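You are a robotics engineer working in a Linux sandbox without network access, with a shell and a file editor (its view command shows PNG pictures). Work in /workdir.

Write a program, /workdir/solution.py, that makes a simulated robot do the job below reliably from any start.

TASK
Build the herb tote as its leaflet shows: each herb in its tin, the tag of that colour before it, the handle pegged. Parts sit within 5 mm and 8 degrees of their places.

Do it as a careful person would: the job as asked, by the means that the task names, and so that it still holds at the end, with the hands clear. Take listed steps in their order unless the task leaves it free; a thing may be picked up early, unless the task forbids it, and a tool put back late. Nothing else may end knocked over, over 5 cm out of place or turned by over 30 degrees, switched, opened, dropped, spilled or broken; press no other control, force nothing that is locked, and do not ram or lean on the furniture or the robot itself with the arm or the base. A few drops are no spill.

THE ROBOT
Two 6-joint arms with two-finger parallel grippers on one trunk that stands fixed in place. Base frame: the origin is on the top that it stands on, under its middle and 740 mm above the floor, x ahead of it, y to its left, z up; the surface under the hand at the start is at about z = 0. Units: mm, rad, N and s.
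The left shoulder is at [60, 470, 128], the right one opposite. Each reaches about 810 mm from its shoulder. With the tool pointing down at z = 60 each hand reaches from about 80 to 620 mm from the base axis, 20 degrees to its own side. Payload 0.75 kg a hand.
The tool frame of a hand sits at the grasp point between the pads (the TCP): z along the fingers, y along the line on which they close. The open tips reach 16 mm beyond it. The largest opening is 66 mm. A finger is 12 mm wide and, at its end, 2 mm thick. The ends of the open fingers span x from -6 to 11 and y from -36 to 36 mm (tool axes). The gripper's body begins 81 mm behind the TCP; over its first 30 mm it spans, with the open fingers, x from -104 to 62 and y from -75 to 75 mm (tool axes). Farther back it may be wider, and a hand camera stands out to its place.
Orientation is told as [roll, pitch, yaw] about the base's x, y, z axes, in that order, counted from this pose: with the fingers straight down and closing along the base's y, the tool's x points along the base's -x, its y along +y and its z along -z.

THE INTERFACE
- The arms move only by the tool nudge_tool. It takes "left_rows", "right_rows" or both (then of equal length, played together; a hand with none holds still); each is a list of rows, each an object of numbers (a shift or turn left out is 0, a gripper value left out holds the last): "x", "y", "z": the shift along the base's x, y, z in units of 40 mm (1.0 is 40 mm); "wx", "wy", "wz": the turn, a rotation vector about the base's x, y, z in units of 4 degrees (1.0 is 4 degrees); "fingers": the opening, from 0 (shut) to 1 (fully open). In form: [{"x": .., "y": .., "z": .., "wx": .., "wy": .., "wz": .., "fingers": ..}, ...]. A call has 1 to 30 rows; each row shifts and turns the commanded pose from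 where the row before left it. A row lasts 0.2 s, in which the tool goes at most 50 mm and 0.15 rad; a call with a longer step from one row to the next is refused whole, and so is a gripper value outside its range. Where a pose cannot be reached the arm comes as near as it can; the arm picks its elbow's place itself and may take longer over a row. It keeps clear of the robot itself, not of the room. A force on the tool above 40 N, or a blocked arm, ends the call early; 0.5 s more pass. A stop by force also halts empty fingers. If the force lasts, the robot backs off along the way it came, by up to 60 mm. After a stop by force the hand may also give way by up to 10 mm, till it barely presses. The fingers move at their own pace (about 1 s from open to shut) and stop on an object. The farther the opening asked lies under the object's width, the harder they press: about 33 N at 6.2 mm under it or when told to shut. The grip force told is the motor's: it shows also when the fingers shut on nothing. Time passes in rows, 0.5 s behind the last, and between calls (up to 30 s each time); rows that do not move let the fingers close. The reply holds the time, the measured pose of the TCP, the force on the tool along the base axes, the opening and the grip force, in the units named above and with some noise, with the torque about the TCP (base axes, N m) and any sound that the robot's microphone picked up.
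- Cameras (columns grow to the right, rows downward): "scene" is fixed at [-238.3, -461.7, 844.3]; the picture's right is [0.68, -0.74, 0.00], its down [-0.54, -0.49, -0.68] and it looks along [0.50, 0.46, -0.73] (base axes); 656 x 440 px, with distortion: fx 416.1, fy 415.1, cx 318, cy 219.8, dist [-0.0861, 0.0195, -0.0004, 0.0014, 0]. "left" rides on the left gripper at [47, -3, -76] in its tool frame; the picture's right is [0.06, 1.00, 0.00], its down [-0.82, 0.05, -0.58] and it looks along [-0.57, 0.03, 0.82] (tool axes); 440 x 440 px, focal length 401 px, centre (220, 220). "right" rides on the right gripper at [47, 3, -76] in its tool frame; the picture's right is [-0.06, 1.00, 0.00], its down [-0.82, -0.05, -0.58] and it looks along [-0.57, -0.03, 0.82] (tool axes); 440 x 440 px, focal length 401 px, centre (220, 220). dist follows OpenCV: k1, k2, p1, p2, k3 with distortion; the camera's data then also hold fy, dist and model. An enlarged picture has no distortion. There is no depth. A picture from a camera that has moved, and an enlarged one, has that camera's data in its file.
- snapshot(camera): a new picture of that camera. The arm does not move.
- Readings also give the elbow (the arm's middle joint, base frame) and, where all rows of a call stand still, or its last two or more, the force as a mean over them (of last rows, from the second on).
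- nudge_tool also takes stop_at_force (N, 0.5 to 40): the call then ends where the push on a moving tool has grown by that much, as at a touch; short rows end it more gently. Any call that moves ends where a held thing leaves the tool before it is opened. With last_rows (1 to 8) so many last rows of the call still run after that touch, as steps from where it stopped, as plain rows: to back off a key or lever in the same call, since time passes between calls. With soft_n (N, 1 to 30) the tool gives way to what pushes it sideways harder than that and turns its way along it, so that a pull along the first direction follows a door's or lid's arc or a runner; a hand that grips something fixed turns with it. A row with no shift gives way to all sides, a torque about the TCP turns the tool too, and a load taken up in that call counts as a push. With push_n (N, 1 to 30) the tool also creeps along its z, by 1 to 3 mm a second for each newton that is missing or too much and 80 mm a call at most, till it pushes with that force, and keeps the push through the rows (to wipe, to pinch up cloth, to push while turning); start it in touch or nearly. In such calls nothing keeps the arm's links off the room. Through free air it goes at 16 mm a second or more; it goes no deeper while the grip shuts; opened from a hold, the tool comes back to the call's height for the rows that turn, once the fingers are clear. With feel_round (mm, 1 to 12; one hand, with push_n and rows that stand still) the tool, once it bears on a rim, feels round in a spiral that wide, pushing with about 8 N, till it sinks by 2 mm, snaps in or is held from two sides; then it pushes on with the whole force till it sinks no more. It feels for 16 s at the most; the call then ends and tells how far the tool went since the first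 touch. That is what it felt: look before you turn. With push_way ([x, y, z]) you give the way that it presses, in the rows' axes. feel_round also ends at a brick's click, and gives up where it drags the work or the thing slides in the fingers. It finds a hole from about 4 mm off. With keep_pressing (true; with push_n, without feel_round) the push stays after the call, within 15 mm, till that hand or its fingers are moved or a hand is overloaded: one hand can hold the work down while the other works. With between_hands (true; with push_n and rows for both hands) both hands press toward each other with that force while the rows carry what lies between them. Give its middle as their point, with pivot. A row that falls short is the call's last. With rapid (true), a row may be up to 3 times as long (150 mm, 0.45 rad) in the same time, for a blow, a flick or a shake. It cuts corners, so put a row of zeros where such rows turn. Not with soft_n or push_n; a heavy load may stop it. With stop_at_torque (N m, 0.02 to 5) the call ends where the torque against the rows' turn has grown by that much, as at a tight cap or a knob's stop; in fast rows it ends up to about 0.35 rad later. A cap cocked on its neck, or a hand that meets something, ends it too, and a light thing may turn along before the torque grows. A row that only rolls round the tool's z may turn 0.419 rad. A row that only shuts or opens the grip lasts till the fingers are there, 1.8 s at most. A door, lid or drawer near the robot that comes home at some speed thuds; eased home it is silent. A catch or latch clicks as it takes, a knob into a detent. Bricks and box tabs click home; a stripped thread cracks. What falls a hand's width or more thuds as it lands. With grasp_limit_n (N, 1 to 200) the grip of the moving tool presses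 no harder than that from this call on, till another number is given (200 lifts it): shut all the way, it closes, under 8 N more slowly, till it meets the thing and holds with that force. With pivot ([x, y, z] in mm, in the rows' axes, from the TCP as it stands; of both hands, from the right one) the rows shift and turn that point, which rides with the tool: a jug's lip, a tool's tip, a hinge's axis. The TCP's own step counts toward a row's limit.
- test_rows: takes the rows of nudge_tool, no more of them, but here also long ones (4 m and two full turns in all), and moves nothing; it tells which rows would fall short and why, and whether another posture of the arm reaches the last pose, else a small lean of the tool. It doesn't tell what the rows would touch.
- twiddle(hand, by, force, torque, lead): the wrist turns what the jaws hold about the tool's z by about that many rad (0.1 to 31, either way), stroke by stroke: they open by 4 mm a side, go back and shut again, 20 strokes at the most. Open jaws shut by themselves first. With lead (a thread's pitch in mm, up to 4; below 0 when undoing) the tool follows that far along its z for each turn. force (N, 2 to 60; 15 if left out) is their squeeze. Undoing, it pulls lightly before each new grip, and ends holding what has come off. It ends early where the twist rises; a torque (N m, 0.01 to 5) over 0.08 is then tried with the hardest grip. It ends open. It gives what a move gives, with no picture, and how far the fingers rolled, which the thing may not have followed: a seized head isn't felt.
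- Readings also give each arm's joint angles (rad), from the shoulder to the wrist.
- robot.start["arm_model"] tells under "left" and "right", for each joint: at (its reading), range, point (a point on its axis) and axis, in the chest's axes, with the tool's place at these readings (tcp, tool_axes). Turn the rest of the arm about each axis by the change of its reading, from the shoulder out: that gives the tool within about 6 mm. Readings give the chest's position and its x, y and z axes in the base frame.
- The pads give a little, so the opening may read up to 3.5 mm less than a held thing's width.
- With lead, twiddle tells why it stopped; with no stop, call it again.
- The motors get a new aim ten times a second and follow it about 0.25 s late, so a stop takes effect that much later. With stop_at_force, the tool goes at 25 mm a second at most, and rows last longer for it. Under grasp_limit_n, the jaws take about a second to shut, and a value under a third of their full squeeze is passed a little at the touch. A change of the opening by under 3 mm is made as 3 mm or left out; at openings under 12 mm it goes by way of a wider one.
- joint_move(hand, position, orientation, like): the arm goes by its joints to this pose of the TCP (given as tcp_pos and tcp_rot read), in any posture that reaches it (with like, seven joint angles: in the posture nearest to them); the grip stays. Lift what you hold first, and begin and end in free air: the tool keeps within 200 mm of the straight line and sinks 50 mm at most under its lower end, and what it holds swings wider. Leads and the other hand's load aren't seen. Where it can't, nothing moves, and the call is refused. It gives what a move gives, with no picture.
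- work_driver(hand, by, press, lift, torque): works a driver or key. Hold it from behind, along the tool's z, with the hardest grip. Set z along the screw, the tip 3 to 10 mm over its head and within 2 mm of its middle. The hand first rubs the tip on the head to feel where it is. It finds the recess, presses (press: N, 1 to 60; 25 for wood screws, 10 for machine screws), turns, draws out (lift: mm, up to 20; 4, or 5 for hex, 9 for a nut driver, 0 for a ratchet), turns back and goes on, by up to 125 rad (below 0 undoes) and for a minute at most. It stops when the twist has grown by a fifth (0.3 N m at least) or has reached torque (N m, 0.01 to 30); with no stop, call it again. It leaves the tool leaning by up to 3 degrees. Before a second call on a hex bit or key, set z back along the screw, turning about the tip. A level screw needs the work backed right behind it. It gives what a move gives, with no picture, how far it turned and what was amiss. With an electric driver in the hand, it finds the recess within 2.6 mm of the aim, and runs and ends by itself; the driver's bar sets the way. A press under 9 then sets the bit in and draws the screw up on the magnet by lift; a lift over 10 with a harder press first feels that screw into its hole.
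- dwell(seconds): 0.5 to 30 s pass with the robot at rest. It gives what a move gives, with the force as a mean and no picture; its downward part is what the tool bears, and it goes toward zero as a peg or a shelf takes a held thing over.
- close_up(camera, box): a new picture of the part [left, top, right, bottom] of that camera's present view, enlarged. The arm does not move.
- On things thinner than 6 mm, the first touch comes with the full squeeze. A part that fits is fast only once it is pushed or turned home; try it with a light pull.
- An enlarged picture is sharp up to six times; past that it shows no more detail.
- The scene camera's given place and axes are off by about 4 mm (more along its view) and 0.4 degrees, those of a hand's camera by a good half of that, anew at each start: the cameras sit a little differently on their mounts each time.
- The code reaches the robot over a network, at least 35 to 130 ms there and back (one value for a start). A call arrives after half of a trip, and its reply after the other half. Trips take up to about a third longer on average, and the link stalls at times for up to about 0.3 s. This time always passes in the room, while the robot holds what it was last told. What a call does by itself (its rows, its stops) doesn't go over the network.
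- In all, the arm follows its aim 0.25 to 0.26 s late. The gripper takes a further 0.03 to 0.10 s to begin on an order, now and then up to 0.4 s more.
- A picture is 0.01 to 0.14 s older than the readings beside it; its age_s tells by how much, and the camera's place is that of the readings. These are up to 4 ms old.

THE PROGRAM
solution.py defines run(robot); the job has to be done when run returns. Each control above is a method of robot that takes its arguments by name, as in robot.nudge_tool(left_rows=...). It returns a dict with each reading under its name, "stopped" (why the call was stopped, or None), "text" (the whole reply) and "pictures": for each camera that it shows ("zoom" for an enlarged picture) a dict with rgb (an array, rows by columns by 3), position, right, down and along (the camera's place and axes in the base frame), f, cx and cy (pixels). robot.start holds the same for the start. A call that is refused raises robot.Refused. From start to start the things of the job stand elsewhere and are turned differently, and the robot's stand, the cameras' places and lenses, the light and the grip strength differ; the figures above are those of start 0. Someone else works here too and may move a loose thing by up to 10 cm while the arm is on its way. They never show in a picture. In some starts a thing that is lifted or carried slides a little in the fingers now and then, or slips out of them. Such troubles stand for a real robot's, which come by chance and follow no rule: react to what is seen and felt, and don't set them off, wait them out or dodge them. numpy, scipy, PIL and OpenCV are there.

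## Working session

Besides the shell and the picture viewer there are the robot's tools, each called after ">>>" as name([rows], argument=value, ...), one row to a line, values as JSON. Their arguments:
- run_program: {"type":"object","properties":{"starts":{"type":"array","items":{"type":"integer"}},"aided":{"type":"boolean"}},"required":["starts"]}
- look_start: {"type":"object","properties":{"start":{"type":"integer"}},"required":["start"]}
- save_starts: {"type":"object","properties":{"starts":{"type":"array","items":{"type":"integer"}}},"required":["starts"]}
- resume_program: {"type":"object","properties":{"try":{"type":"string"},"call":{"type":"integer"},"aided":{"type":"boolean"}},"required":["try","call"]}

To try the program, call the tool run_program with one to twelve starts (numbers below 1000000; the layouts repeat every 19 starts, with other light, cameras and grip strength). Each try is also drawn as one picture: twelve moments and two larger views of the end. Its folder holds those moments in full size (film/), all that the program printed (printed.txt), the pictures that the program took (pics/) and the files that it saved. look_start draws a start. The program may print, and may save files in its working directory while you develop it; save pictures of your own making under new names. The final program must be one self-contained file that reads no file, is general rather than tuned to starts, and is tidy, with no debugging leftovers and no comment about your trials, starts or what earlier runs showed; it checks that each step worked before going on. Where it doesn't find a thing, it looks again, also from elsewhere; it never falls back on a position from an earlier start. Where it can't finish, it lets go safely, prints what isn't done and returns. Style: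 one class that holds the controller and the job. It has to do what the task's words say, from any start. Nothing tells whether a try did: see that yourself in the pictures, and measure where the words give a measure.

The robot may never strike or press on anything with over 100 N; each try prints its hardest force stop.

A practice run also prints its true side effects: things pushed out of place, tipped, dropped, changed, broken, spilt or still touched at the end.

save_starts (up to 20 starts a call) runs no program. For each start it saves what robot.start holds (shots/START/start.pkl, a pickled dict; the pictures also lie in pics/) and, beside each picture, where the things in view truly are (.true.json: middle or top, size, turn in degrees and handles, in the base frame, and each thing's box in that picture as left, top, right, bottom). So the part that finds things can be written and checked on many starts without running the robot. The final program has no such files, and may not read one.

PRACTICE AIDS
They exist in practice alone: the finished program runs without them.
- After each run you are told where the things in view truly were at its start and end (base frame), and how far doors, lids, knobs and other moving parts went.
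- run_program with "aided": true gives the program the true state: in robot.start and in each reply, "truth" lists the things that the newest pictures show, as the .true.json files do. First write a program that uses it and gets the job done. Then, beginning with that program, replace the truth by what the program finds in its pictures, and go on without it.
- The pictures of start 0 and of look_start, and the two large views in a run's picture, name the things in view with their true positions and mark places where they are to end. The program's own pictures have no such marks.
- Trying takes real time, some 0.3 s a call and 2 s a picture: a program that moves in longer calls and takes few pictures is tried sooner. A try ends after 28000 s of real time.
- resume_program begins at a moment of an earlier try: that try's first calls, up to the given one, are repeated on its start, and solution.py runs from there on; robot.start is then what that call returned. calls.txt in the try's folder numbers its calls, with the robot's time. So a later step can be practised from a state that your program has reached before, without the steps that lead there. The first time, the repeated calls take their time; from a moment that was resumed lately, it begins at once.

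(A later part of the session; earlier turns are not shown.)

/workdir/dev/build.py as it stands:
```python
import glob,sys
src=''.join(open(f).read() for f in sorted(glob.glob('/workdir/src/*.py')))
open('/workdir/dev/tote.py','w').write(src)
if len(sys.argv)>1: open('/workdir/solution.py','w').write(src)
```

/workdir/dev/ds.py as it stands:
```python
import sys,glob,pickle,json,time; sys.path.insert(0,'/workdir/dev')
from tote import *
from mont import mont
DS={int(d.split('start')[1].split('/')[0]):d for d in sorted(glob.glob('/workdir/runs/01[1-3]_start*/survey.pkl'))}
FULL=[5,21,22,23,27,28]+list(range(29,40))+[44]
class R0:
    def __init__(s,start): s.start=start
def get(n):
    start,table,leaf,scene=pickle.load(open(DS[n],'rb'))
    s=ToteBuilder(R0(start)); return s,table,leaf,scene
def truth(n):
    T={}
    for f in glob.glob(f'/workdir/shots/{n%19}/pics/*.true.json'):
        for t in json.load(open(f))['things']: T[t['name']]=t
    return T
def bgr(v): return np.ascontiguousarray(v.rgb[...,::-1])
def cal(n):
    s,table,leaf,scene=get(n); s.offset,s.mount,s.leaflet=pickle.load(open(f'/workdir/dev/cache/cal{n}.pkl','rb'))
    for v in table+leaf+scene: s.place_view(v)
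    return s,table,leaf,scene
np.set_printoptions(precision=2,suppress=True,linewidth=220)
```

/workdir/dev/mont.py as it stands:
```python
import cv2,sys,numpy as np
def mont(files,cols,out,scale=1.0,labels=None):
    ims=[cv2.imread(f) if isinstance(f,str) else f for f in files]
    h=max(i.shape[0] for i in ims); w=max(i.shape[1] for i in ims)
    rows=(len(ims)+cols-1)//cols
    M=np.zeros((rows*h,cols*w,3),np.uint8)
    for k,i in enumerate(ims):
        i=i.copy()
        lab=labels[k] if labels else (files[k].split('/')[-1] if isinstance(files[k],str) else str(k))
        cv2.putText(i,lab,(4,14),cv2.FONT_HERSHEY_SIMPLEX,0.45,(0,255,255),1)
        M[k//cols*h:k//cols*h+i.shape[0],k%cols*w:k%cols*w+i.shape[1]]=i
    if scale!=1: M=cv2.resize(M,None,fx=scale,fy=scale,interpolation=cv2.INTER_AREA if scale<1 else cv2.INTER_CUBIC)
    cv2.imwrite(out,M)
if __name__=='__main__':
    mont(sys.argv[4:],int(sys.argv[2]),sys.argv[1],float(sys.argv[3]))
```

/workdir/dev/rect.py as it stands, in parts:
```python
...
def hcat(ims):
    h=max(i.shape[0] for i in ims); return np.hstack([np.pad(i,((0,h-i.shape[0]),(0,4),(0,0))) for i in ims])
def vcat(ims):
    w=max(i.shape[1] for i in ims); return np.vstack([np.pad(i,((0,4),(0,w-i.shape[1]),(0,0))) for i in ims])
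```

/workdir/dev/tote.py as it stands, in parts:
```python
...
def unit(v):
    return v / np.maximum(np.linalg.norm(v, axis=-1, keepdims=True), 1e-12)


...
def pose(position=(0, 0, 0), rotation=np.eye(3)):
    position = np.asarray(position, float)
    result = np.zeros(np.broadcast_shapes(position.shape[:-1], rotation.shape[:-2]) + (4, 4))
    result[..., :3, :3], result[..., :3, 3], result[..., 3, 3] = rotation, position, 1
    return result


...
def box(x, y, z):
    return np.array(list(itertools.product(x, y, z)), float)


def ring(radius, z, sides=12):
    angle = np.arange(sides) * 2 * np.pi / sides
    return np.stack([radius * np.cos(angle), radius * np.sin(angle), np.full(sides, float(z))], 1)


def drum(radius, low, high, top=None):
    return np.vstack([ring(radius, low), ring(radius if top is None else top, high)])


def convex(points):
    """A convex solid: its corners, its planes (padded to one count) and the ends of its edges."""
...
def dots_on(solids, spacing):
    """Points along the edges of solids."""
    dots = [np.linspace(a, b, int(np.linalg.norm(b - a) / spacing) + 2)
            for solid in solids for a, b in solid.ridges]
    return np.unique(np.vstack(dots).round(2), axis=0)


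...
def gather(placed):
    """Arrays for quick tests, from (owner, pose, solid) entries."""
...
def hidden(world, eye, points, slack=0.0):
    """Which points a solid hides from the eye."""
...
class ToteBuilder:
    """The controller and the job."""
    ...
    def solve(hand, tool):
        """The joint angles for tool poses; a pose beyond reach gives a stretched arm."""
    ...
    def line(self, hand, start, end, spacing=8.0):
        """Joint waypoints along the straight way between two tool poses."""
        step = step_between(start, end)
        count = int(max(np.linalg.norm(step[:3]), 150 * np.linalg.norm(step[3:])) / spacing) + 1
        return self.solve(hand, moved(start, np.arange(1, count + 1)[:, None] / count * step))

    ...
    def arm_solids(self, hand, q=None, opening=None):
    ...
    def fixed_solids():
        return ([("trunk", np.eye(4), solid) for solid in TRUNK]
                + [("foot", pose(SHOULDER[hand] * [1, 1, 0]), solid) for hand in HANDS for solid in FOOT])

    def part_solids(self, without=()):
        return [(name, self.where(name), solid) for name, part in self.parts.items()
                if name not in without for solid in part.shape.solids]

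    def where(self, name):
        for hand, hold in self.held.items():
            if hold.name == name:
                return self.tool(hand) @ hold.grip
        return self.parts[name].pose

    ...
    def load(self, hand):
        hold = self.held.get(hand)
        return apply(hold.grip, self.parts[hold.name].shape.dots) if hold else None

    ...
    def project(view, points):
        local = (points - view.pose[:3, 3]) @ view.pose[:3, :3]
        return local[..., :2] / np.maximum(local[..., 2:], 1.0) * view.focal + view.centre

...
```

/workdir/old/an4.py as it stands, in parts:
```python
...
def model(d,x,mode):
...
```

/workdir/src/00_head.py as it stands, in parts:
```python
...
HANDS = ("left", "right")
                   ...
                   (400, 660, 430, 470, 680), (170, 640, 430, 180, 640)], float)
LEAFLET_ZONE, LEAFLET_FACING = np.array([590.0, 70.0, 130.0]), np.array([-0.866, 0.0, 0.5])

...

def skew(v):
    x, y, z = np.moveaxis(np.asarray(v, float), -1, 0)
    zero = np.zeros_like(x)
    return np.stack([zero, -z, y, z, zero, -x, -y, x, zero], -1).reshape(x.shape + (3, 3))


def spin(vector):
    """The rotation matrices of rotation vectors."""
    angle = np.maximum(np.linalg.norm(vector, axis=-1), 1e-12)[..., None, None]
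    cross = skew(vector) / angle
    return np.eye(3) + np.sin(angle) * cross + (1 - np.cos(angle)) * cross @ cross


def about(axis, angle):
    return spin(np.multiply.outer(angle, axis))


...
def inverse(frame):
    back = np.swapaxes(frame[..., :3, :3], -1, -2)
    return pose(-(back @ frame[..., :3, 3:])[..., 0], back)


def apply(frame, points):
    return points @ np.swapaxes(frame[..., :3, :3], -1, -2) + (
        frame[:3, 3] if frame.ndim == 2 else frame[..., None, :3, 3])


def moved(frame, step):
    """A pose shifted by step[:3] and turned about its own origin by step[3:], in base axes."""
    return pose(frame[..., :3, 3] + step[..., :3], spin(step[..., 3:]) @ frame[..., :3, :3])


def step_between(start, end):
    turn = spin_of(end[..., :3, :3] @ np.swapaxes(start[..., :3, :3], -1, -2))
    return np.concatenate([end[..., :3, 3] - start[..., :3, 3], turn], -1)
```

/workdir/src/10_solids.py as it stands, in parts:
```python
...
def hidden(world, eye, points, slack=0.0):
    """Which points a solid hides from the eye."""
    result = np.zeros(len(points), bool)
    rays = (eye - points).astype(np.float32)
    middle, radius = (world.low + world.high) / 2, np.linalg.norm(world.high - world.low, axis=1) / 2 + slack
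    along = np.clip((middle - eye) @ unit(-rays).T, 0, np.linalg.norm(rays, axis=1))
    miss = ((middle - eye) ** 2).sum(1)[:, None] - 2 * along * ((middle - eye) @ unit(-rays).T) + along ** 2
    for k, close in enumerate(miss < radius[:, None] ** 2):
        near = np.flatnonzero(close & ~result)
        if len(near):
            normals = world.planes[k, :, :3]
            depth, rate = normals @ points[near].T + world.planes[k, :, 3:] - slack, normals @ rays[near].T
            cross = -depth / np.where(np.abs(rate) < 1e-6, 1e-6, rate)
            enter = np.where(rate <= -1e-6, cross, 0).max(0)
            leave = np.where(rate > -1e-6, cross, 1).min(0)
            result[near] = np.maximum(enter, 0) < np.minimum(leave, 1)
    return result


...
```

View /workdir/view/a.png

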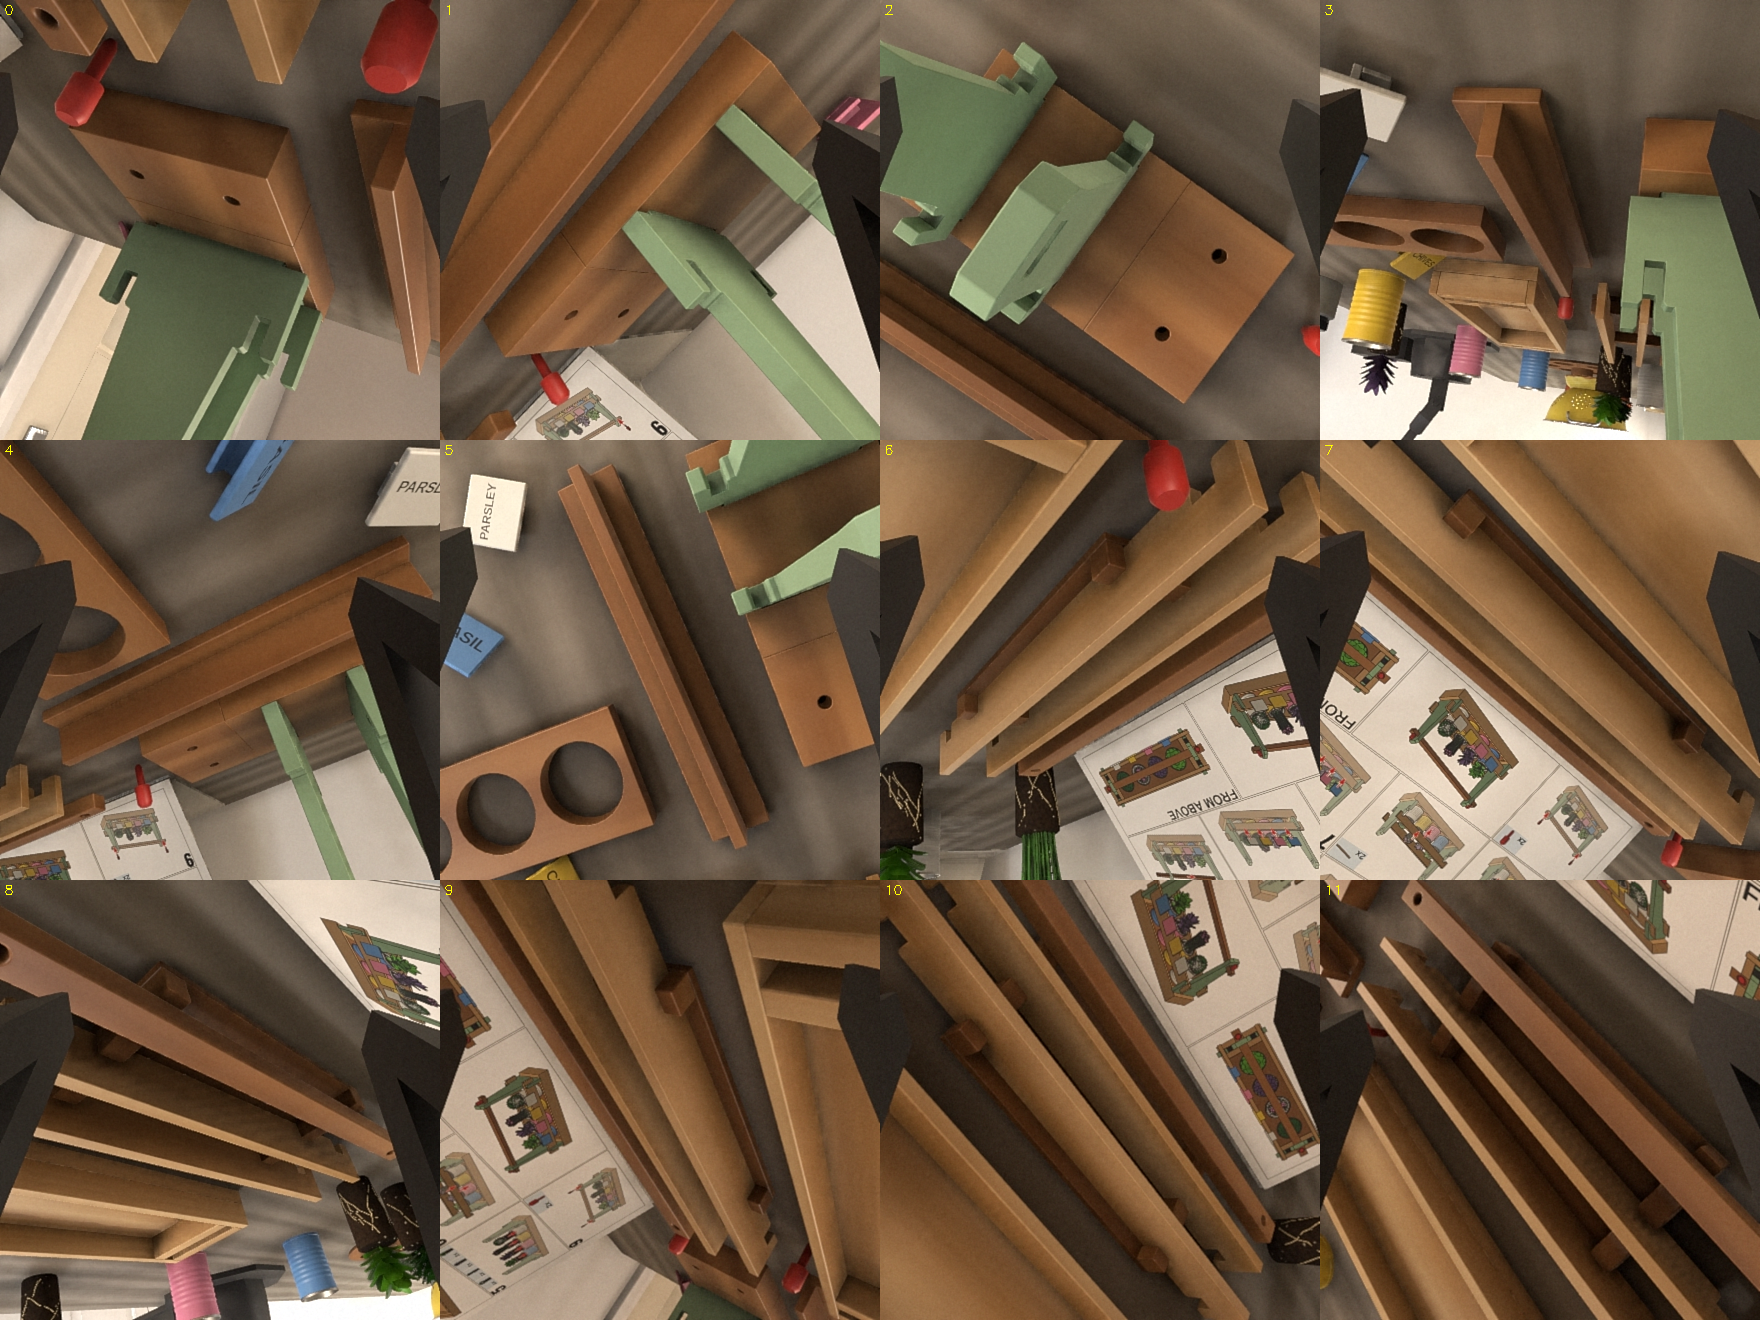

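View /workdir/view/b.png

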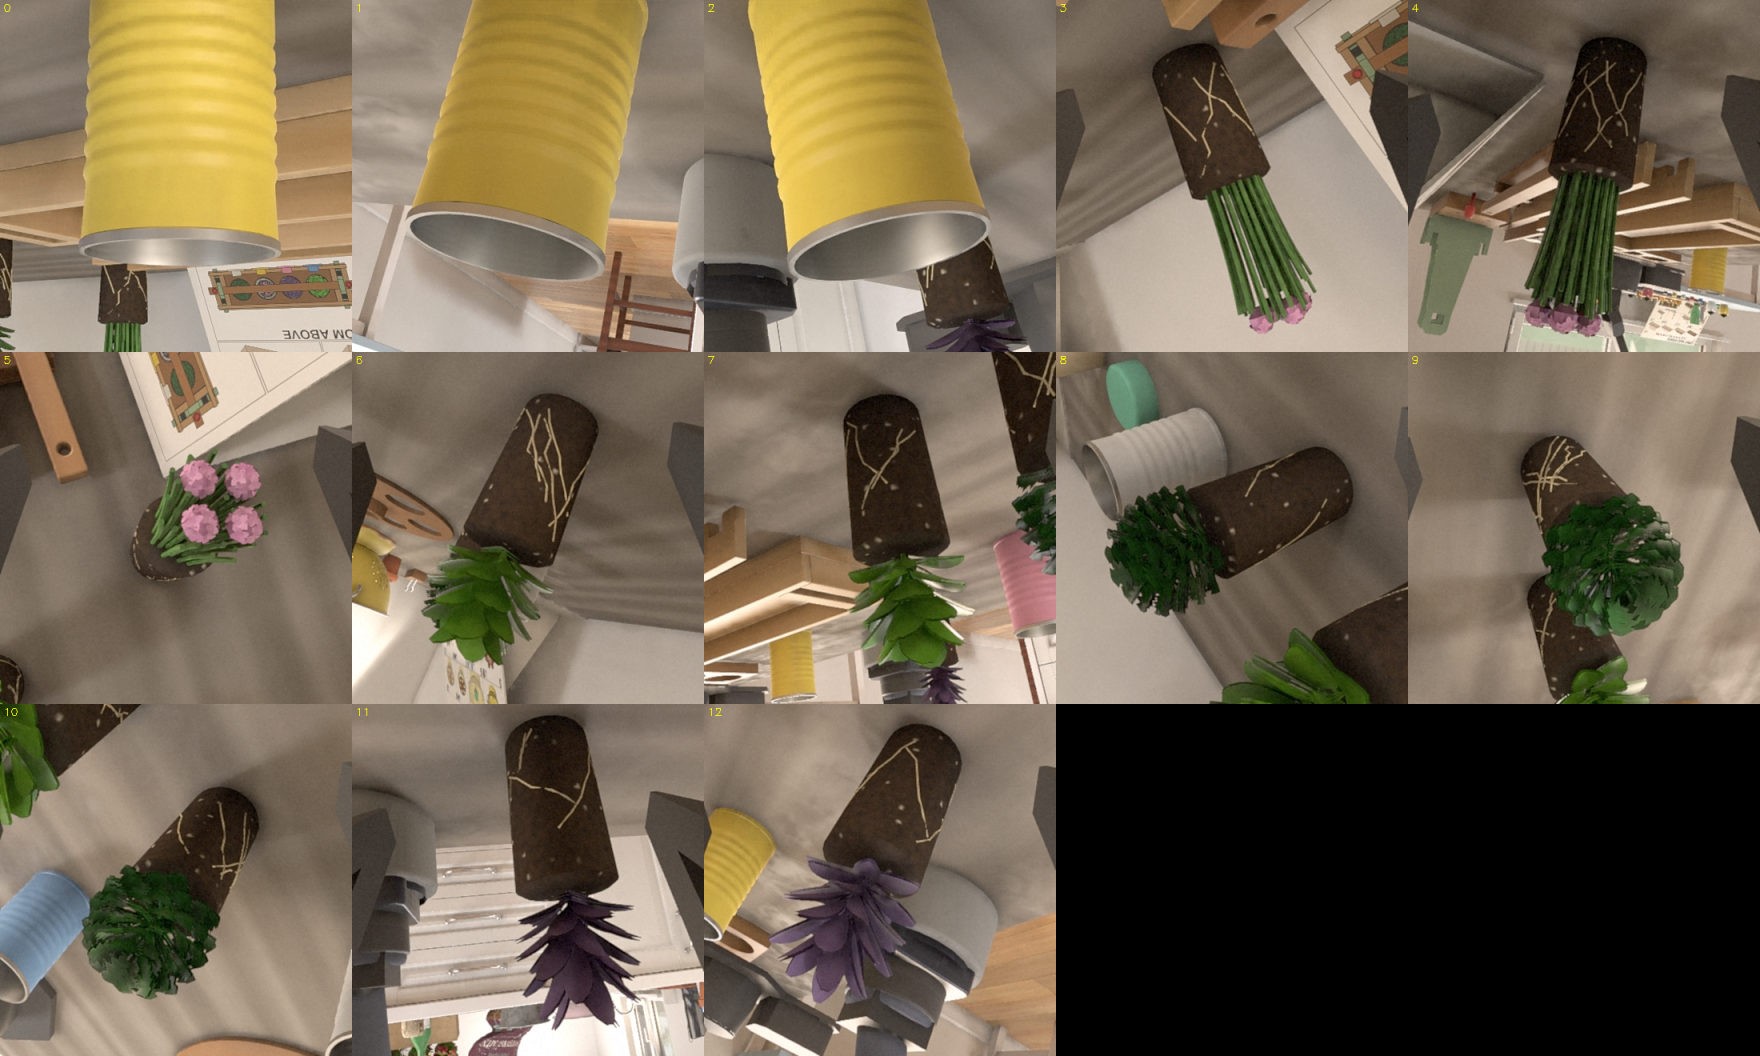

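```bash
cd /workdir/dev; cat > r2.py <<'EOF'
from ds import *
from rect import hcat,vcat
def rectv(v,o,ex,ey,u0,u1,v0,v1,s,grid=10,gamma=.8):
    U,V=np.meshgrid(u0+np.arange(int((u1-u0)*s))/s,v1-np.arange(int((v1-v0)*s))/s)
    Xw=np.array(o,float)+U[...,None]*np.array(ex,float)+V[...,None]*np.array(ey,float)
    uv=ToteBuilder.project(v,Xw).astype(np.float32); out=cv2.remap(bgr(v),uv[...,0],uv[...,1],cv2.INTER_CUBIC)
    out=(255*(out/255)**gamma).astype(np.uint8); g=out.copy()
    for u in np.arange(np.ceil(u0/grid)*grid,u1,grid): x=int(round((u-u0)*s)); cv2.line(g,(x,0),(x,len(g)),(255,255,0),1)
    for w in np.arange(np.ceil(v0/grid)*grid,v1,grid): y=int(round((v1-w)*s)); cv2.line(g,(0,y),(g.shape[1],y),(255,255,0),1)
    out=cv2.addWeighted(out,.75,g,.25,0); k=1 if grid*s>=28 else 2
    for u in np.arange(np.ceil(u0/grid/k)*grid*k,u1,grid*k): cv2.putText(out,'%g'%u,(int((u-u0)*s)-8,len(g)-3),0,.35,(0,255,255))
    for w in np.arange(np.ceil(v0/grid/k)*grid*k,v1,grid*k): cv2.putText(out,'%g'%w,(0,int((v1-w)*s)+4),0,.35,(0,255,255))
    return out
def side(v,p,r,z0,z1,s):
    d=unit((np.array(p,float)-v.pose[:3,3])*[1,1,0]); return rectv(v,p,np.cross(d,Z),Z,-r,r,z0,z1,s)
EOF
python3 - <<'EOF'
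from r2 import *
o=pickle.load(open('/workdir/runs/017_start21/close.pkl','rb'))
a=hcat([side(o['chive'][0],(521,-257,0),35,-15,160,3.6),side(o['chive'][1],(521,-257,0),35,-15,160,3.6),side(o['basil'][1],(399,-301,0),35,-15,160,3.6),side(o['sage'][0],(82,-110,0),35,-15,160,3.6),side(o['parsley'][0],(415,-392,0),45,-15,160,3.6),side(o['tin'][0],(137,64,0),35,15,100,6)])
b=hcat([rectv(o['rail'][0],(360,487,0),X,Z,-40,40,-10,50,6),rectv(o['rail'][2],(0,0,40),-Y,X,-520,-180,320,400,2.5),side(o['peg'][0],(490,203,0),15,-5,50,8)])
c=hcat([rectv(o['stand'][2],(0,0,25),-Y,X,-470,-220,390,550,2.5),rectv(o['rack'][2],(0,0,19),-Y,X,-180,200,360,520,2.5)])
cv2.imwrite('/workdir/view/a.png',vcat([a,b,c]))
EOF
```

```text
(no output)
```

View /workdir/view/a.png

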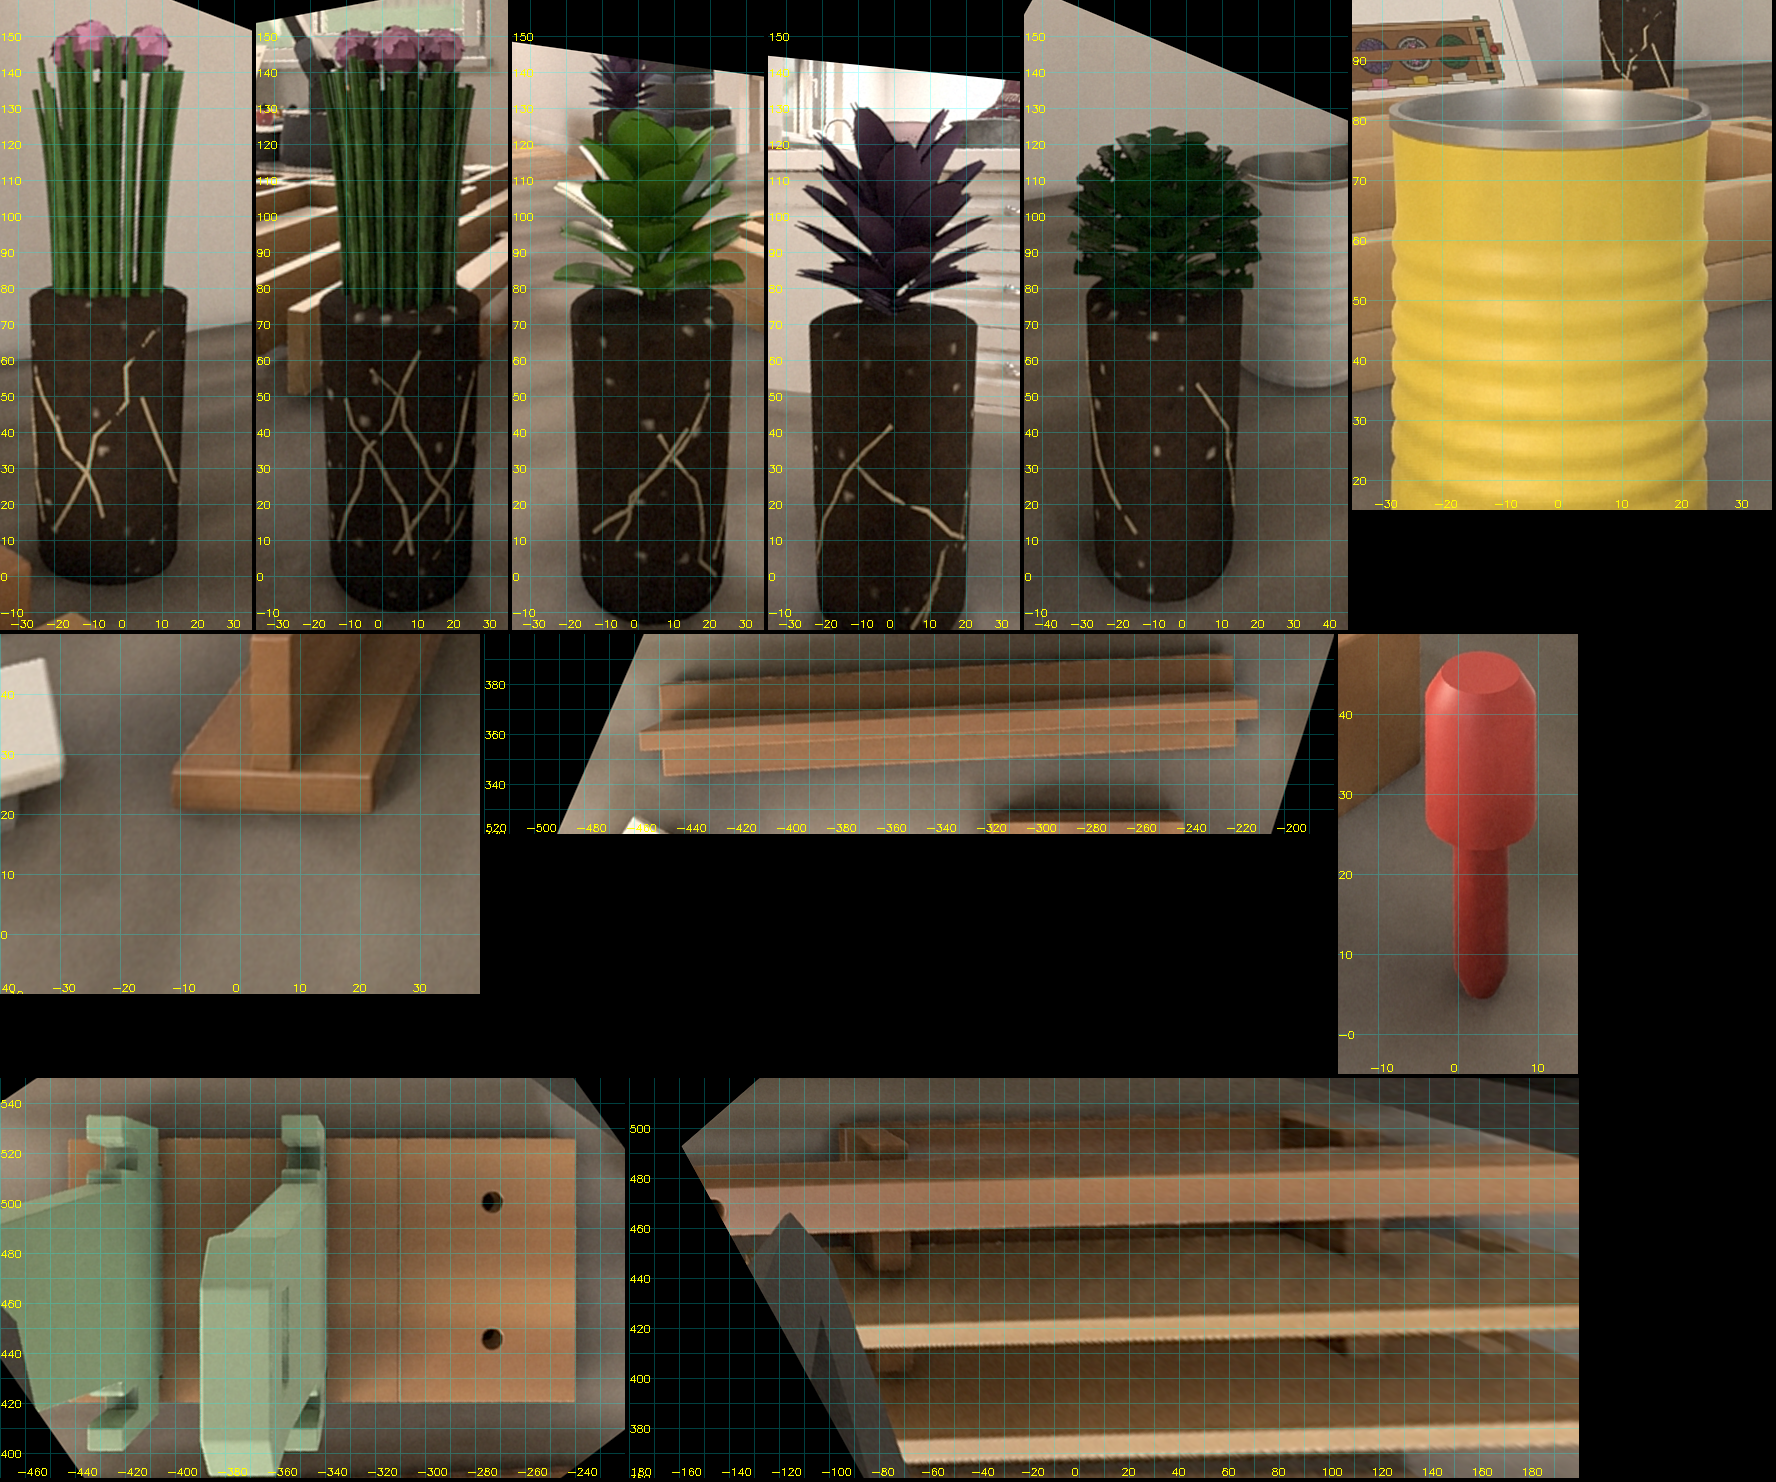

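```bash
cd /workdir; cat > src/15_parts.py <<'EOF'

# -------------------------------------------------------------------- the parts

def depth_in(solids, points):
    """How deep points lie in a set of solids; negative outside."""
    return -np.min([(points @ solid.planes[:, :3].T + solid.planes[:, 3]).max(-1) for solid in solids], axis=0)


def creases(solids, spacing):
    """Points and directions along those edges that remain when solids are joined."""
    rows, turn = [], (np.arange(24) + 0.5) * np.pi / 12
    for a, b in np.concatenate([solid.ridges for solid in solids]):
        along, count = unit(b - a), max(1, round(np.linalg.norm(b - a) / spacing))
        across = unit(np.cross(along, np.eye(3)[np.abs(along).argmin()]))
        points = a + np.outer((np.arange(count) + 0.5) / count, b - a)
        inside = (depth_in(solids, points[:, None] + 0.5 * about(along, turn) @ across) > 0).mean(1)
        rows += [np.r_[point, along] for point in points[(np.abs(inside - 0.5) > 0.1) & (inside < 0.95)]]
    rows = np.array(rows)
    return rows[np.unique(rows[:, :3].round(), axis=0, return_index=True)[1]]


def circle(radius, z, x=0.0, count=24):
    points = ring(radius, 0, count)
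    return np.hstack([points + (x, 0, z), np.cross(Z, points) / radius])


def shape(colour, pieces, circles=(), outline=(), spacing=6.0):
    """A part's model: convex solids, sharp edges, and the (z, radius) outline of a round one."""
    solids = [convex(piece) for piece in pieces]
    corners = np.vstack(pieces)
    return Record(colour=colour, solids=solids, dots=dots_on(solids, 9.0), outline=np.reshape(outline, (-1, 2)),
                  edges=np.vstack(([] if len(outline) else [creases(solids, spacing)]) + list(circles)),
                  middle=(corners.min(0) + corners.max(0)) / 2, size=np.ptp(corners, axis=0))


def both(piece, axis):
    return [piece, piece * (1 - 2 * axis)]


def slab(half, *corners):
    """A prism, 2 * half thick along x, from its (y, z) corners."""
    return np.array([(x, y, z) for x in (-half, half) for y, z in corners], float)


def plug(colour, top):
    return shape(colour, [drum(19, 0, 76, 22), drum(23, 76, top - 14, 20), drum(20, top - 14, top, 14)],
                 [circle(19, 0)], np.linspace((5, 19.2), (70, 21.8), 14))


SLOT_X, SLAT_Y, TIN_X, PEG_X = 151.5, 43.0, (-96.0, -32.0, 32.0, 96.0), 167.5
DECK, NOTCH_Z, HOLE_Z = 12.0, 53.5, 193.25
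COLOURS, HERBS = ("blue", "pink", "yellow", "white"), ("basil", "sage", "chives", "parsley")
SHAPES = {
    "floor": shape("pine", [box((-158, 158), (-42, 42), (0, DECK))] + both(box((-170, 170), (42, 50), (0, 36)), Y)
                   + both(box((158, 170), (-42, 42), (0, 36)), X) + both(box((133, 145), (-42, 42), (DECK, 36)), X)),
    "holder": shape("brown", [box((-131.5, 131.5), (-41, 41), (0, 16))], [circle(28.25, 16, x) for x in TIN_X]),
    "board": shape("green", [box((-6, 6), (-41, 41), (0, 24)), box((-6, 6), (-56, 56), (24, NOTCH_Z)),
                             box((-6, 6), (-38.5, 38.5), (NOTCH_Z, 74)),
                             slab(6, (-34, 74), (34, 74), (21.2, 185), (-21.2, 185)),
                             slab(6, (-21, 201.5), (21, 201.5), (21, 212), (13, 220), (-13, 220), (-21, 212))]
                   + both(box((-6, 6), (47.5, 56), (NOTCH_Z, 74)), Y) + both(box((-6, 6), (10, 21), (185, 201.5)), Y)),
    "slat": shape("pine", [box((-172, 172), (-4, 4), (12, 34)), box((-145, 145), (-4, 4), (0, 12))]
                  + both(box((159, 172), (-4, 4), (0, 12)), X)),
    "handle": shape("brown", [box((-184, 184), (-9, 9), (-7, 7))],
                    [circle(4.4, z, x, 10) for x in (-PEG_X, PEG_X) for z in (-7, 7)]),
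    "peg": shape("red", [drum(3.4, 0, 18), drum(7, 18, 40)], [circle(4.9, 40, count=12), circle(6.9, 18.5, count=12)],
                 [(z, 3.4) for z in range(4, 17, 2)] + [(z, 7) for z in range(20, 37, 2)]),
    "stand": shape("brown", [box((-102.5, 102.5), (-53, 53), (0, 29))]),
    "rail": shape("brown", [box((-115, 115), (-18, 18), (0, 6)), box((-115, 115), (-3.5, 3.5), (6, 50))]),
    "rack": shape("brown", [box((-100, 100), (-60, 60), (0, 5))] + both(box((85, 100), (-60, 60), (5, 19)), X)),
    "basil": plug("basil", 126), "sage": plug("sage", 132), "chives": plug("chives", 148), "parsley": plug("parsley", 124)}
for colour in COLOURS:
    SHAPES[colour + " tin"] = shape(colour, [drum(26.5, 0, 80)], [circle(26, 0), circle(26.3, 77.3), circle(25.3, 80)],
                                    [(z, 26) for z in range(6, 76, 5)])
    SHAPES[colour + " tag"] = shape(colour, [box((-22, 22), (-4, 0), (-19, 19)), box((-13, 13), (0, 12), (3, 6)),
                                             box((-13, 13), (9, 12), (-10, 3))], spacing=3.0)
EOF
cat > src/40_fit.py <<'EOF'

    # ---------------------------------------------------------------- measuring parts by their edges

    def blockers(self, view, without=()):
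        """All that may stand between a camera and what it looks at."""
        arms = [entry for hand in HANDS
                for entry in self.arm_solids(hand, view.read[hand] + self.offset[hand], view.width[hand])]
        world = gather(arms + self.fixed_solids() + self.part_solids(without) + [("room", np.eye(4), self.leaflet)])
        world.planes[(world.planes @ np.r_[view.pose[:3, 3], 1]).max(1) < 12, :, 3] = 1e6
        return world

    @staticmethod
    def tones(view):
        """The picture as logarithms of brightness and of two colour ratios."""
        if not hasattr(view, "tones"):
            red, green, blue = np.moveaxis(np.log(view.rgb + np.float32(12)), -1, 0)
            view.tones = np.stack([(red + 2 * green + blue) / 4, red - green, blue - green], -1)
        return view.tones

    def edge_marks(self, model, frame, view, world, reach):
        """For points on a part's edges: where across them, within reach, the picture changes, and how much."""
        eye = apply(inverse(frame), view.pose[None, :3, 3])[0]
        edges, (z, radius) = [model.edges], model.outline.T
        for side in (1, -1):
            angle = np.arctan2(eye[1], eye[0]) + side * np.arccos(np.minimum(radius / np.hypot(*eye[:2]), 1))
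            edges.append(np.c_[radius * np.cos(angle), radius * np.sin(angle), z, np.outer(np.ones(len(z)), Z)])
        edges = np.vstack(edges)
        points, along = apply(frame, edges[:, :3]), edges[:, 3:] @ frame[:3, :3].T
        pixels, sight = self.project(view, points), points - view.pose[:3, 3]
        across = np.cross(unit(sight), along)
        seen = np.flatnonzero(((pixels > 3) & (pixels < np.array(view.rgb.shape[1::-1]) - 4)).all(1)
                              & (np.linalg.norm(across, axis=1) > 0.3) & (sight @ view.pose[:3, 2] > 40))
        itself = gather([(None, frame, solid) for solid in model.solids])
        seen = seen[~hidden(itself, view.pose[:3, 3], points[seen], 1.2 if len(z) else 0.3)]
        seen = seen[~hidden(world, view.pose[:3, 3], points[seen], 0.3)]
        if len(seen) < 4:
            return None
        points, along, across = points[seen], along[seen], unit(across[seen])
        grain = np.median(np.linalg.norm(sight[seen], axis=1)) / view.focal
        step = max(reach / 24, 0.5 * grain)
        offsets = np.arange(-round(reach / step) - 3, round(reach / step) + 4) * step
        picture = cv2.GaussianBlur(self.tones(view), (0, 0), max(0.6, 0.8 * step / grain))
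        spots = self.project(view, points[:, None, None] + offsets[:, None, None] * across[:, None, None]
                             + np.array([[-1.2], [0], [1.2]]) * along[:, None, None]).astype(np.float32)
        profile = cv2.remap(picture, spots.reshape(len(points), -1, 2), None, cv2.INTER_LINEAR,
                            borderMode=cv2.BORDER_REPLICATE).reshape(len(points), -1, 3, 3).mean(2)
        change = np.linalg.norm((profile[:, 4:] - profile[:, :-4]) * (1, 1.3, 1.3), axis=-1)
        before, here, after = change[:, :-2], change[:, 1:-1], change[:, 2:]
        strength = np.where((here > before) & (here >= after), here ** 2 / (here ** 2 + 0.06 ** 2), 0)
        strength *= np.sqrt(here / (here + 0.15))
        places = offsets[3:-3] + step * (after - before) / np.maximum(2 * (2 * here - before - after), 1e-6)
        best = np.argsort(-strength, axis=1)[:, :6]
        return Record(points=points, across=across, grain=np.full(len(points), grain),
                      places=np.take_along_axis(places, best, 1), strength=np.take_along_axis(strength, best, 1),
                      turns=np.cross(sight[seen], across) @ view.pose[:3, :2])

    @staticmethod
    def mark_fit(marks, shifts, blur):
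        """How well each of an edge point's marks agrees with that point shifted across its edge."""
        width = np.hypot(blur, 0.8 * marks.grain)[:, None]
        return marks.strength * np.exp(-0.5 * ((marks.places - shifts[..., None]) / width) ** 2)

    def best_shift(self, marks, slopes, reach):
        """Tries many poses, given in units of their doubt, for the one that meets the most edges."""
        chosen = self.random.permutation(len(slopes))[:500]
        marks, slopes = Record(**{key: value[chosen] for key, value in vars(marks).items()}), slopes[chosen]
        grid = np.linspace(-1.5 * reach, 1.5 * reach, 121)
        tries = self.random.normal(size=(2000, slopes.shape[1])) * np.linspace(0, 1.3, 2000)[:, None]
        scale = np.sqrt((slopes ** 2).mean(0)) + 1e-6
        for blur in np.geomspace(max(reach / 7, 0.7), 0.7, 4):
            table = self.mark_fit(marks, grid[:, None], blur).max(-1)
            table[[0, -1]] = table.mean(0)
            cells = np.clip((tries @ slopes.T - grid[0]) / (grid[1] - grid[0]) + 0.5, 0, 120).astype(np.int16)
            score = table[cells, np.arange(len(slopes))].mean(1) - 0.004 * (tries ** 2).sum(1)
            leaders = tries[np.argsort(-score)[:30]]
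            shake = self.random.normal(size=(900, len(scale))) * np.minimum(0.45 * blur / scale, 0.5)
            tries = np.vstack([leaders, np.tile(leaders, (30, 1)) + shake])
        return leaders[0]

    def fit(self, bodies, views):
        """Fits the poses of parts to the edges in pictures, and notes how well these bear each one out.

        A body has a model, a pose, a name, and its doubt: a pivot and a 6 x 6 matrix of likely steps about it.
        """
        worlds = [[self.blockers(view, [body.name]) for view in views] for body in bodies]
        count, views = 6 * len(bodies), [Record(**{**vars(view), "tones": self.tones(view)}) for view in views]
        starts, eyes = [body.pose for body in bodies], [view.pose for view in views]
        values = np.zeros(count + 2 * len(views))
        for stage in range(3):
            found, slopes, owner = [], [], []
            for b, body in enumerate(bodies):
                sweep = np.linalg.norm(body.doubt[:3]) + np.linalg.norm(body.doubt[3:]) * 0.3 * body.model.size.max()
                reach = np.clip(1.5 * sweep, 4, 25) if stage == 0 else 4.0 - stage
                own = []
                for v, view in enumerate(views):
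                    marks = self.edge_marks(body.model, body.pose, view, worlds[b][v], reach)
                    if marks:
                        marks.slopes = np.zeros((len(marks.points), len(values)))
                        marks.slopes[:, 6 * b:6 * b + 6] = np.c_[
                            marks.across, np.cross(marks.points - body.pivot, marks.across)] @ body.doubt
                        marks.slopes[:, count + 2 * v:count + 2 * v + 2] = -AIM_DOUBT * marks.turns
                        marks.view = np.full(len(marks.points), v)
                        own.append(marks)
                body.support, body.seen = 0.0, 0
                if own:
                    own = joined(own)
                    own.body, own.shift = np.full(len(own.points), b), np.zeros(len(own.points))
                    if stage == 0:
                        values[6 * b:6 * b + 6] = self.best_shift(own, own.slopes[:, 6 * b:6 * b + 6], reach)
                    found.append(own)
            if not found:
                return
            marks, origin = joined(found), values * (stage > 0)
            for blur in ((1.2, 0.9), (0.9, 0.7, 0.5, 0.5), (0.5, 0.4, 0.4))[stage]:
                agreement = self.mark_fit(marks, marks.slopes @ (values - origin), blur)
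                wanted = np.take_along_axis(marks.places, agreement.argmax(1)[:, None], 1)[:, 0]
                weighted = marks.slopes.T * agreement.max(1) / (0.7 ** 2 + (2 * marks.grain) ** 2)
                certainty = weighted @ marks.slopes + np.eye(len(values))
                values = np.linalg.solve(certainty, weighted @ (wanted + marks.slopes @ origin))
            for b, body in enumerate(bodies):
                body.pose = moved(pose(body.pivot), body.doubt @ values[6 * b:6 * b + 6]) @ pose(-body.pivot) @ starts[b]
            for v, view in enumerate(views):
                view.pose = eyes[v] @ pose(rotation=spin(np.r_[AIM_DOUBT * values[count + 2 * v:count + 2 * v + 2], 0]))
        agreement = self.mark_fit(marks, marks.slopes @ (values - origin), 0.5).max(1)
        for b, body in enumerate(bodies):
            if (marks.body == b).any():
                body.support, body.seen = agreement[marks.body == b].mean(), (marks.body == b).sum()
        return Record(marks=marks, views=views, agreement=agreement, covariance=np.linalg.inv(certainty))
EOF
python3 - <<'EOF'
s=open('/workdir/src/00_head.py').read()
s=s.replace("LEAFLET_ZONE, LEAFLET_FACING =","AIM_DOUBT = 0.002  # how far a camera's aim may still be off after calibration\nLEAFLET_ZONE, LEAFLET_FACING =")
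s=s.replace("def skew(v):","def joined(records):\n    return Record(**{key: np.concatenate([vars(record)[key] for record in records]) for key in vars(records[0])})\n\n\ndef skew(v):")
open('/workdir/src/00_head.py','w').write(s)
EOF
python3 dev/build.py; cd dev; cat >> ds.py <<'EOF'
NAMES={'pine tote floor':'floor','four-hole tin holder':'holder','green end board':'board','pine slat':'slat','tote handle':'handle','red wooden peg':'peg','basil plug':'basil','purple sage plug':'sage','chive plug':'chives'}
def things(n):
    out=[]
    for f in sorted(glob.glob(f'/workdir/shots/{n%19}/pics/*.true.json')):
        for t in json.load(open(f))['things']:
            if not any(o['name']==t['name'] and o['centre']==t['centre'] for o in out): out.append(t)
    for t in out:
        t['kind']=NAMES.get(t['name'],t['name'].replace(' herb','').replace(' plug',''))
        if t['kind'] in SHAPES: R=about(Z,np.radians(t['yaw'])); t['pose']=pose(np.array(t['centre'])-R@SHAPES[t['kind']].middle,R)
    return out
def body(name,model,P,sig):
    return Record(name=name,model=model,pose=P,pivot=apply(P,model.middle[None])[0],doubt=np.diag(np.array(sig,float)))
def draw(res,k,scale=1,crop=True):
    v=res.views[k]; im=cv2.resize(bgr(v),None,fx=scale,fy=scale,interpolation=cv2.INTER_CUBIC); m=res.marks.view==k
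    px=(ToteBuilder.project(v,res.marks.points[m])+.5)*scale
    for p,a in zip(px,res.agreement[m]): cv2.circle(im,tuple(int(c) for c in p),1,(0,255,0) if a>.3 else (0,0,255),-1)
    return im
EOF
cat > f1.py <<'EOF'
from ds import *
for n in map(int,sys.argv[1:]):
    s,table,leaf,scene=cal(n); T=[t for t in things(n) if 'pose' in t and t['tilt']<2 and 'tag' not in t['kind']]
    for k,t in enumerate(T): s.parts[k]=Record(shape=SHAPES[t['kind']],pose=t['pose'])
    for k,t in enumerate(T):
        line=f"{n} {t['kind']:10s} {str(t['centre']):24s}"
        for cam,V in (('L',[v for v in table if v.camera=='left']),('R',[v for v in table if v.camera=='right']),('S',scene)):
            b=body(k,SHAPES[t['kind']],t['pose'],[5,5,3 if cam!='S' else .1,.005,.005,.015]); t0=time.time(); r=s.fit([b],V)
            d=step_between(t['pose']@pose(b.model.middle),b.pose@pose(b.model.middle))
            line+=f" |{cam} {d[0]:5.1f}{d[1]:5.1f}{d[2]:5.1f} s{b.support:.2f} n{b.seen:4d} t{time.time()-t0:.1f}" if b.seen else ' |'+' '*34
        print(line)
EOF
OMP_NUM_THREADS=1 python3 f1.py 21 27
```

```text
21 floor      [284.0, 0.0, 18.0]       |                                   |                                   |                                  
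21 holder     [183.0, 273.0, 8.0]      |                                   |                                   |                                  
21 board      [469.0, 410.0, 115.0]    |                                   |                                   |                                  
21 slat       [397.0, -18.0, 22.0]     |                                   |                                   |                                  
21 board      [469.0, 345.0, 115.0]    |                                   |                                   |                                  
21 slat       [437.0, -17.0, 22.0]     |                                   |                                   |                                  
21 chives     [521.0, -257.0, 74.0]    |                                   |                                   |                                  
21 blue tin   [255.0, -416.0, 40.0]    |                                   |                                   |                                  
21 handle     [477.0, -16.0, 26.0]     |                                   |                                   |                                  
21 peg        [490.0, 203.0, 20.0]     |                                   |                                   |                                  
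21 sage       [82.0, -110.0, 66.0]     |                                   |                                   |                                  
21 peg        [360.0, 142.0, 20.0]     |                                   |                                   |                                  
21 yellow tin [137.0, 64.0, 40.0]      |                                   |                                   |                                  
21 pink tin   [163.0, -269.0, 40.0]    |                                   |                                   |                                  
27 floor      [195.0, 14.0, 18.0]      |                                   |                                   |                                  
27 holder     [256.0, 340.0, 8.0]      |                                   |                                   |                                  
27 board      [469.0, 410.0, 115.0]    |                                   |                                   |                                  
27 slat       [364.0, -5.0, 22.0]      |                                   |                                   |                                  
27 board      [469.0, 345.0, 115.0]    |                                   |                                   |                                  
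27 slat       [404.0, -4.0, 22.0]      |                                   |                                   |                                  
27 chives     [417.0, -391.0, 74.0]    |                                   |                                   |                                  
27 basil      [314.0, -507.0, 63.0]    |                                   |                                   |                                  
27 blue tin   [139.0, -316.0, 40.0]    |                                   |                                   |                                  
27 handle     [444.0, -2.0, 26.0]      |                                   |                                   |                                  
27 peg        [577.0, 239.0, 20.0]     |                                   |                                   |                                  
27 sage       [570.0, -305.0, 66.0]    |                                   |                                   |                                  
27 peg        [174.0, 248.0, 20.0]     |                                   |                                   |                                  
27 yellow tin [257.0, -331.0, 40.0]    |                                   |                                   |                                  
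```

```bash
cd /workdir; sed -i 's/world.planes\[k, :, 3:\] - slack, normals/world.planes[k, :, 3:] + slack, normals/; s/axis=1) \/ 2 + slack$/axis=1) \/ 2/; s/"""Which points a solid hides from the eye."""/"""Which points the solids, shrunk by `slack`, hide from the eye."""/' src/10_solids.py; python3 dev/build.py; cd dev; OMP_NUM_THREADS=1 python3 f1.py 21 27
```

```text
21 floor      [284.0, 0.0, 18.0]       |L   4.8  0.4  2.9 s0.74 n1911 t0.2 |R   5.5  1.1  3.4 s0.73 n1992 t0.2 |S   6.5 -1.7 -0.0 s0.67 n1054 t0.2Traceback (most recent call last):
  File "/workdir/dev/f1.py", line 8, in <module>
    b=body(k,SHAPES[t['kind']],t['pose'],[5,5,3 if cam!='S' else .1,.005,.005,.015]); t0=time.time(); r=s.fit([b],V)
                                                                                                        ~~~~~^^^^^^^
  File "/workdir/dev/tote.py", line 857, in fit
    own = joined(own)
  File "/workdir/dev/tote.py", line 47, in joined
    return Record(**{key: np.concatenate([vars(record)[key] for record in records]) for key in vars(records[0])})
                          ~~~~~~~~~~~~~~^^^^^^^^^^^^^^^^^^^^^^^^^^^^^^^^^^^^^^^^^^^
ValueError: all the input array dimensions except for the concatenation axis must match exactly, but along dimension 1, the array at index 0 has size 5 and the array at index 1 has size 6
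```

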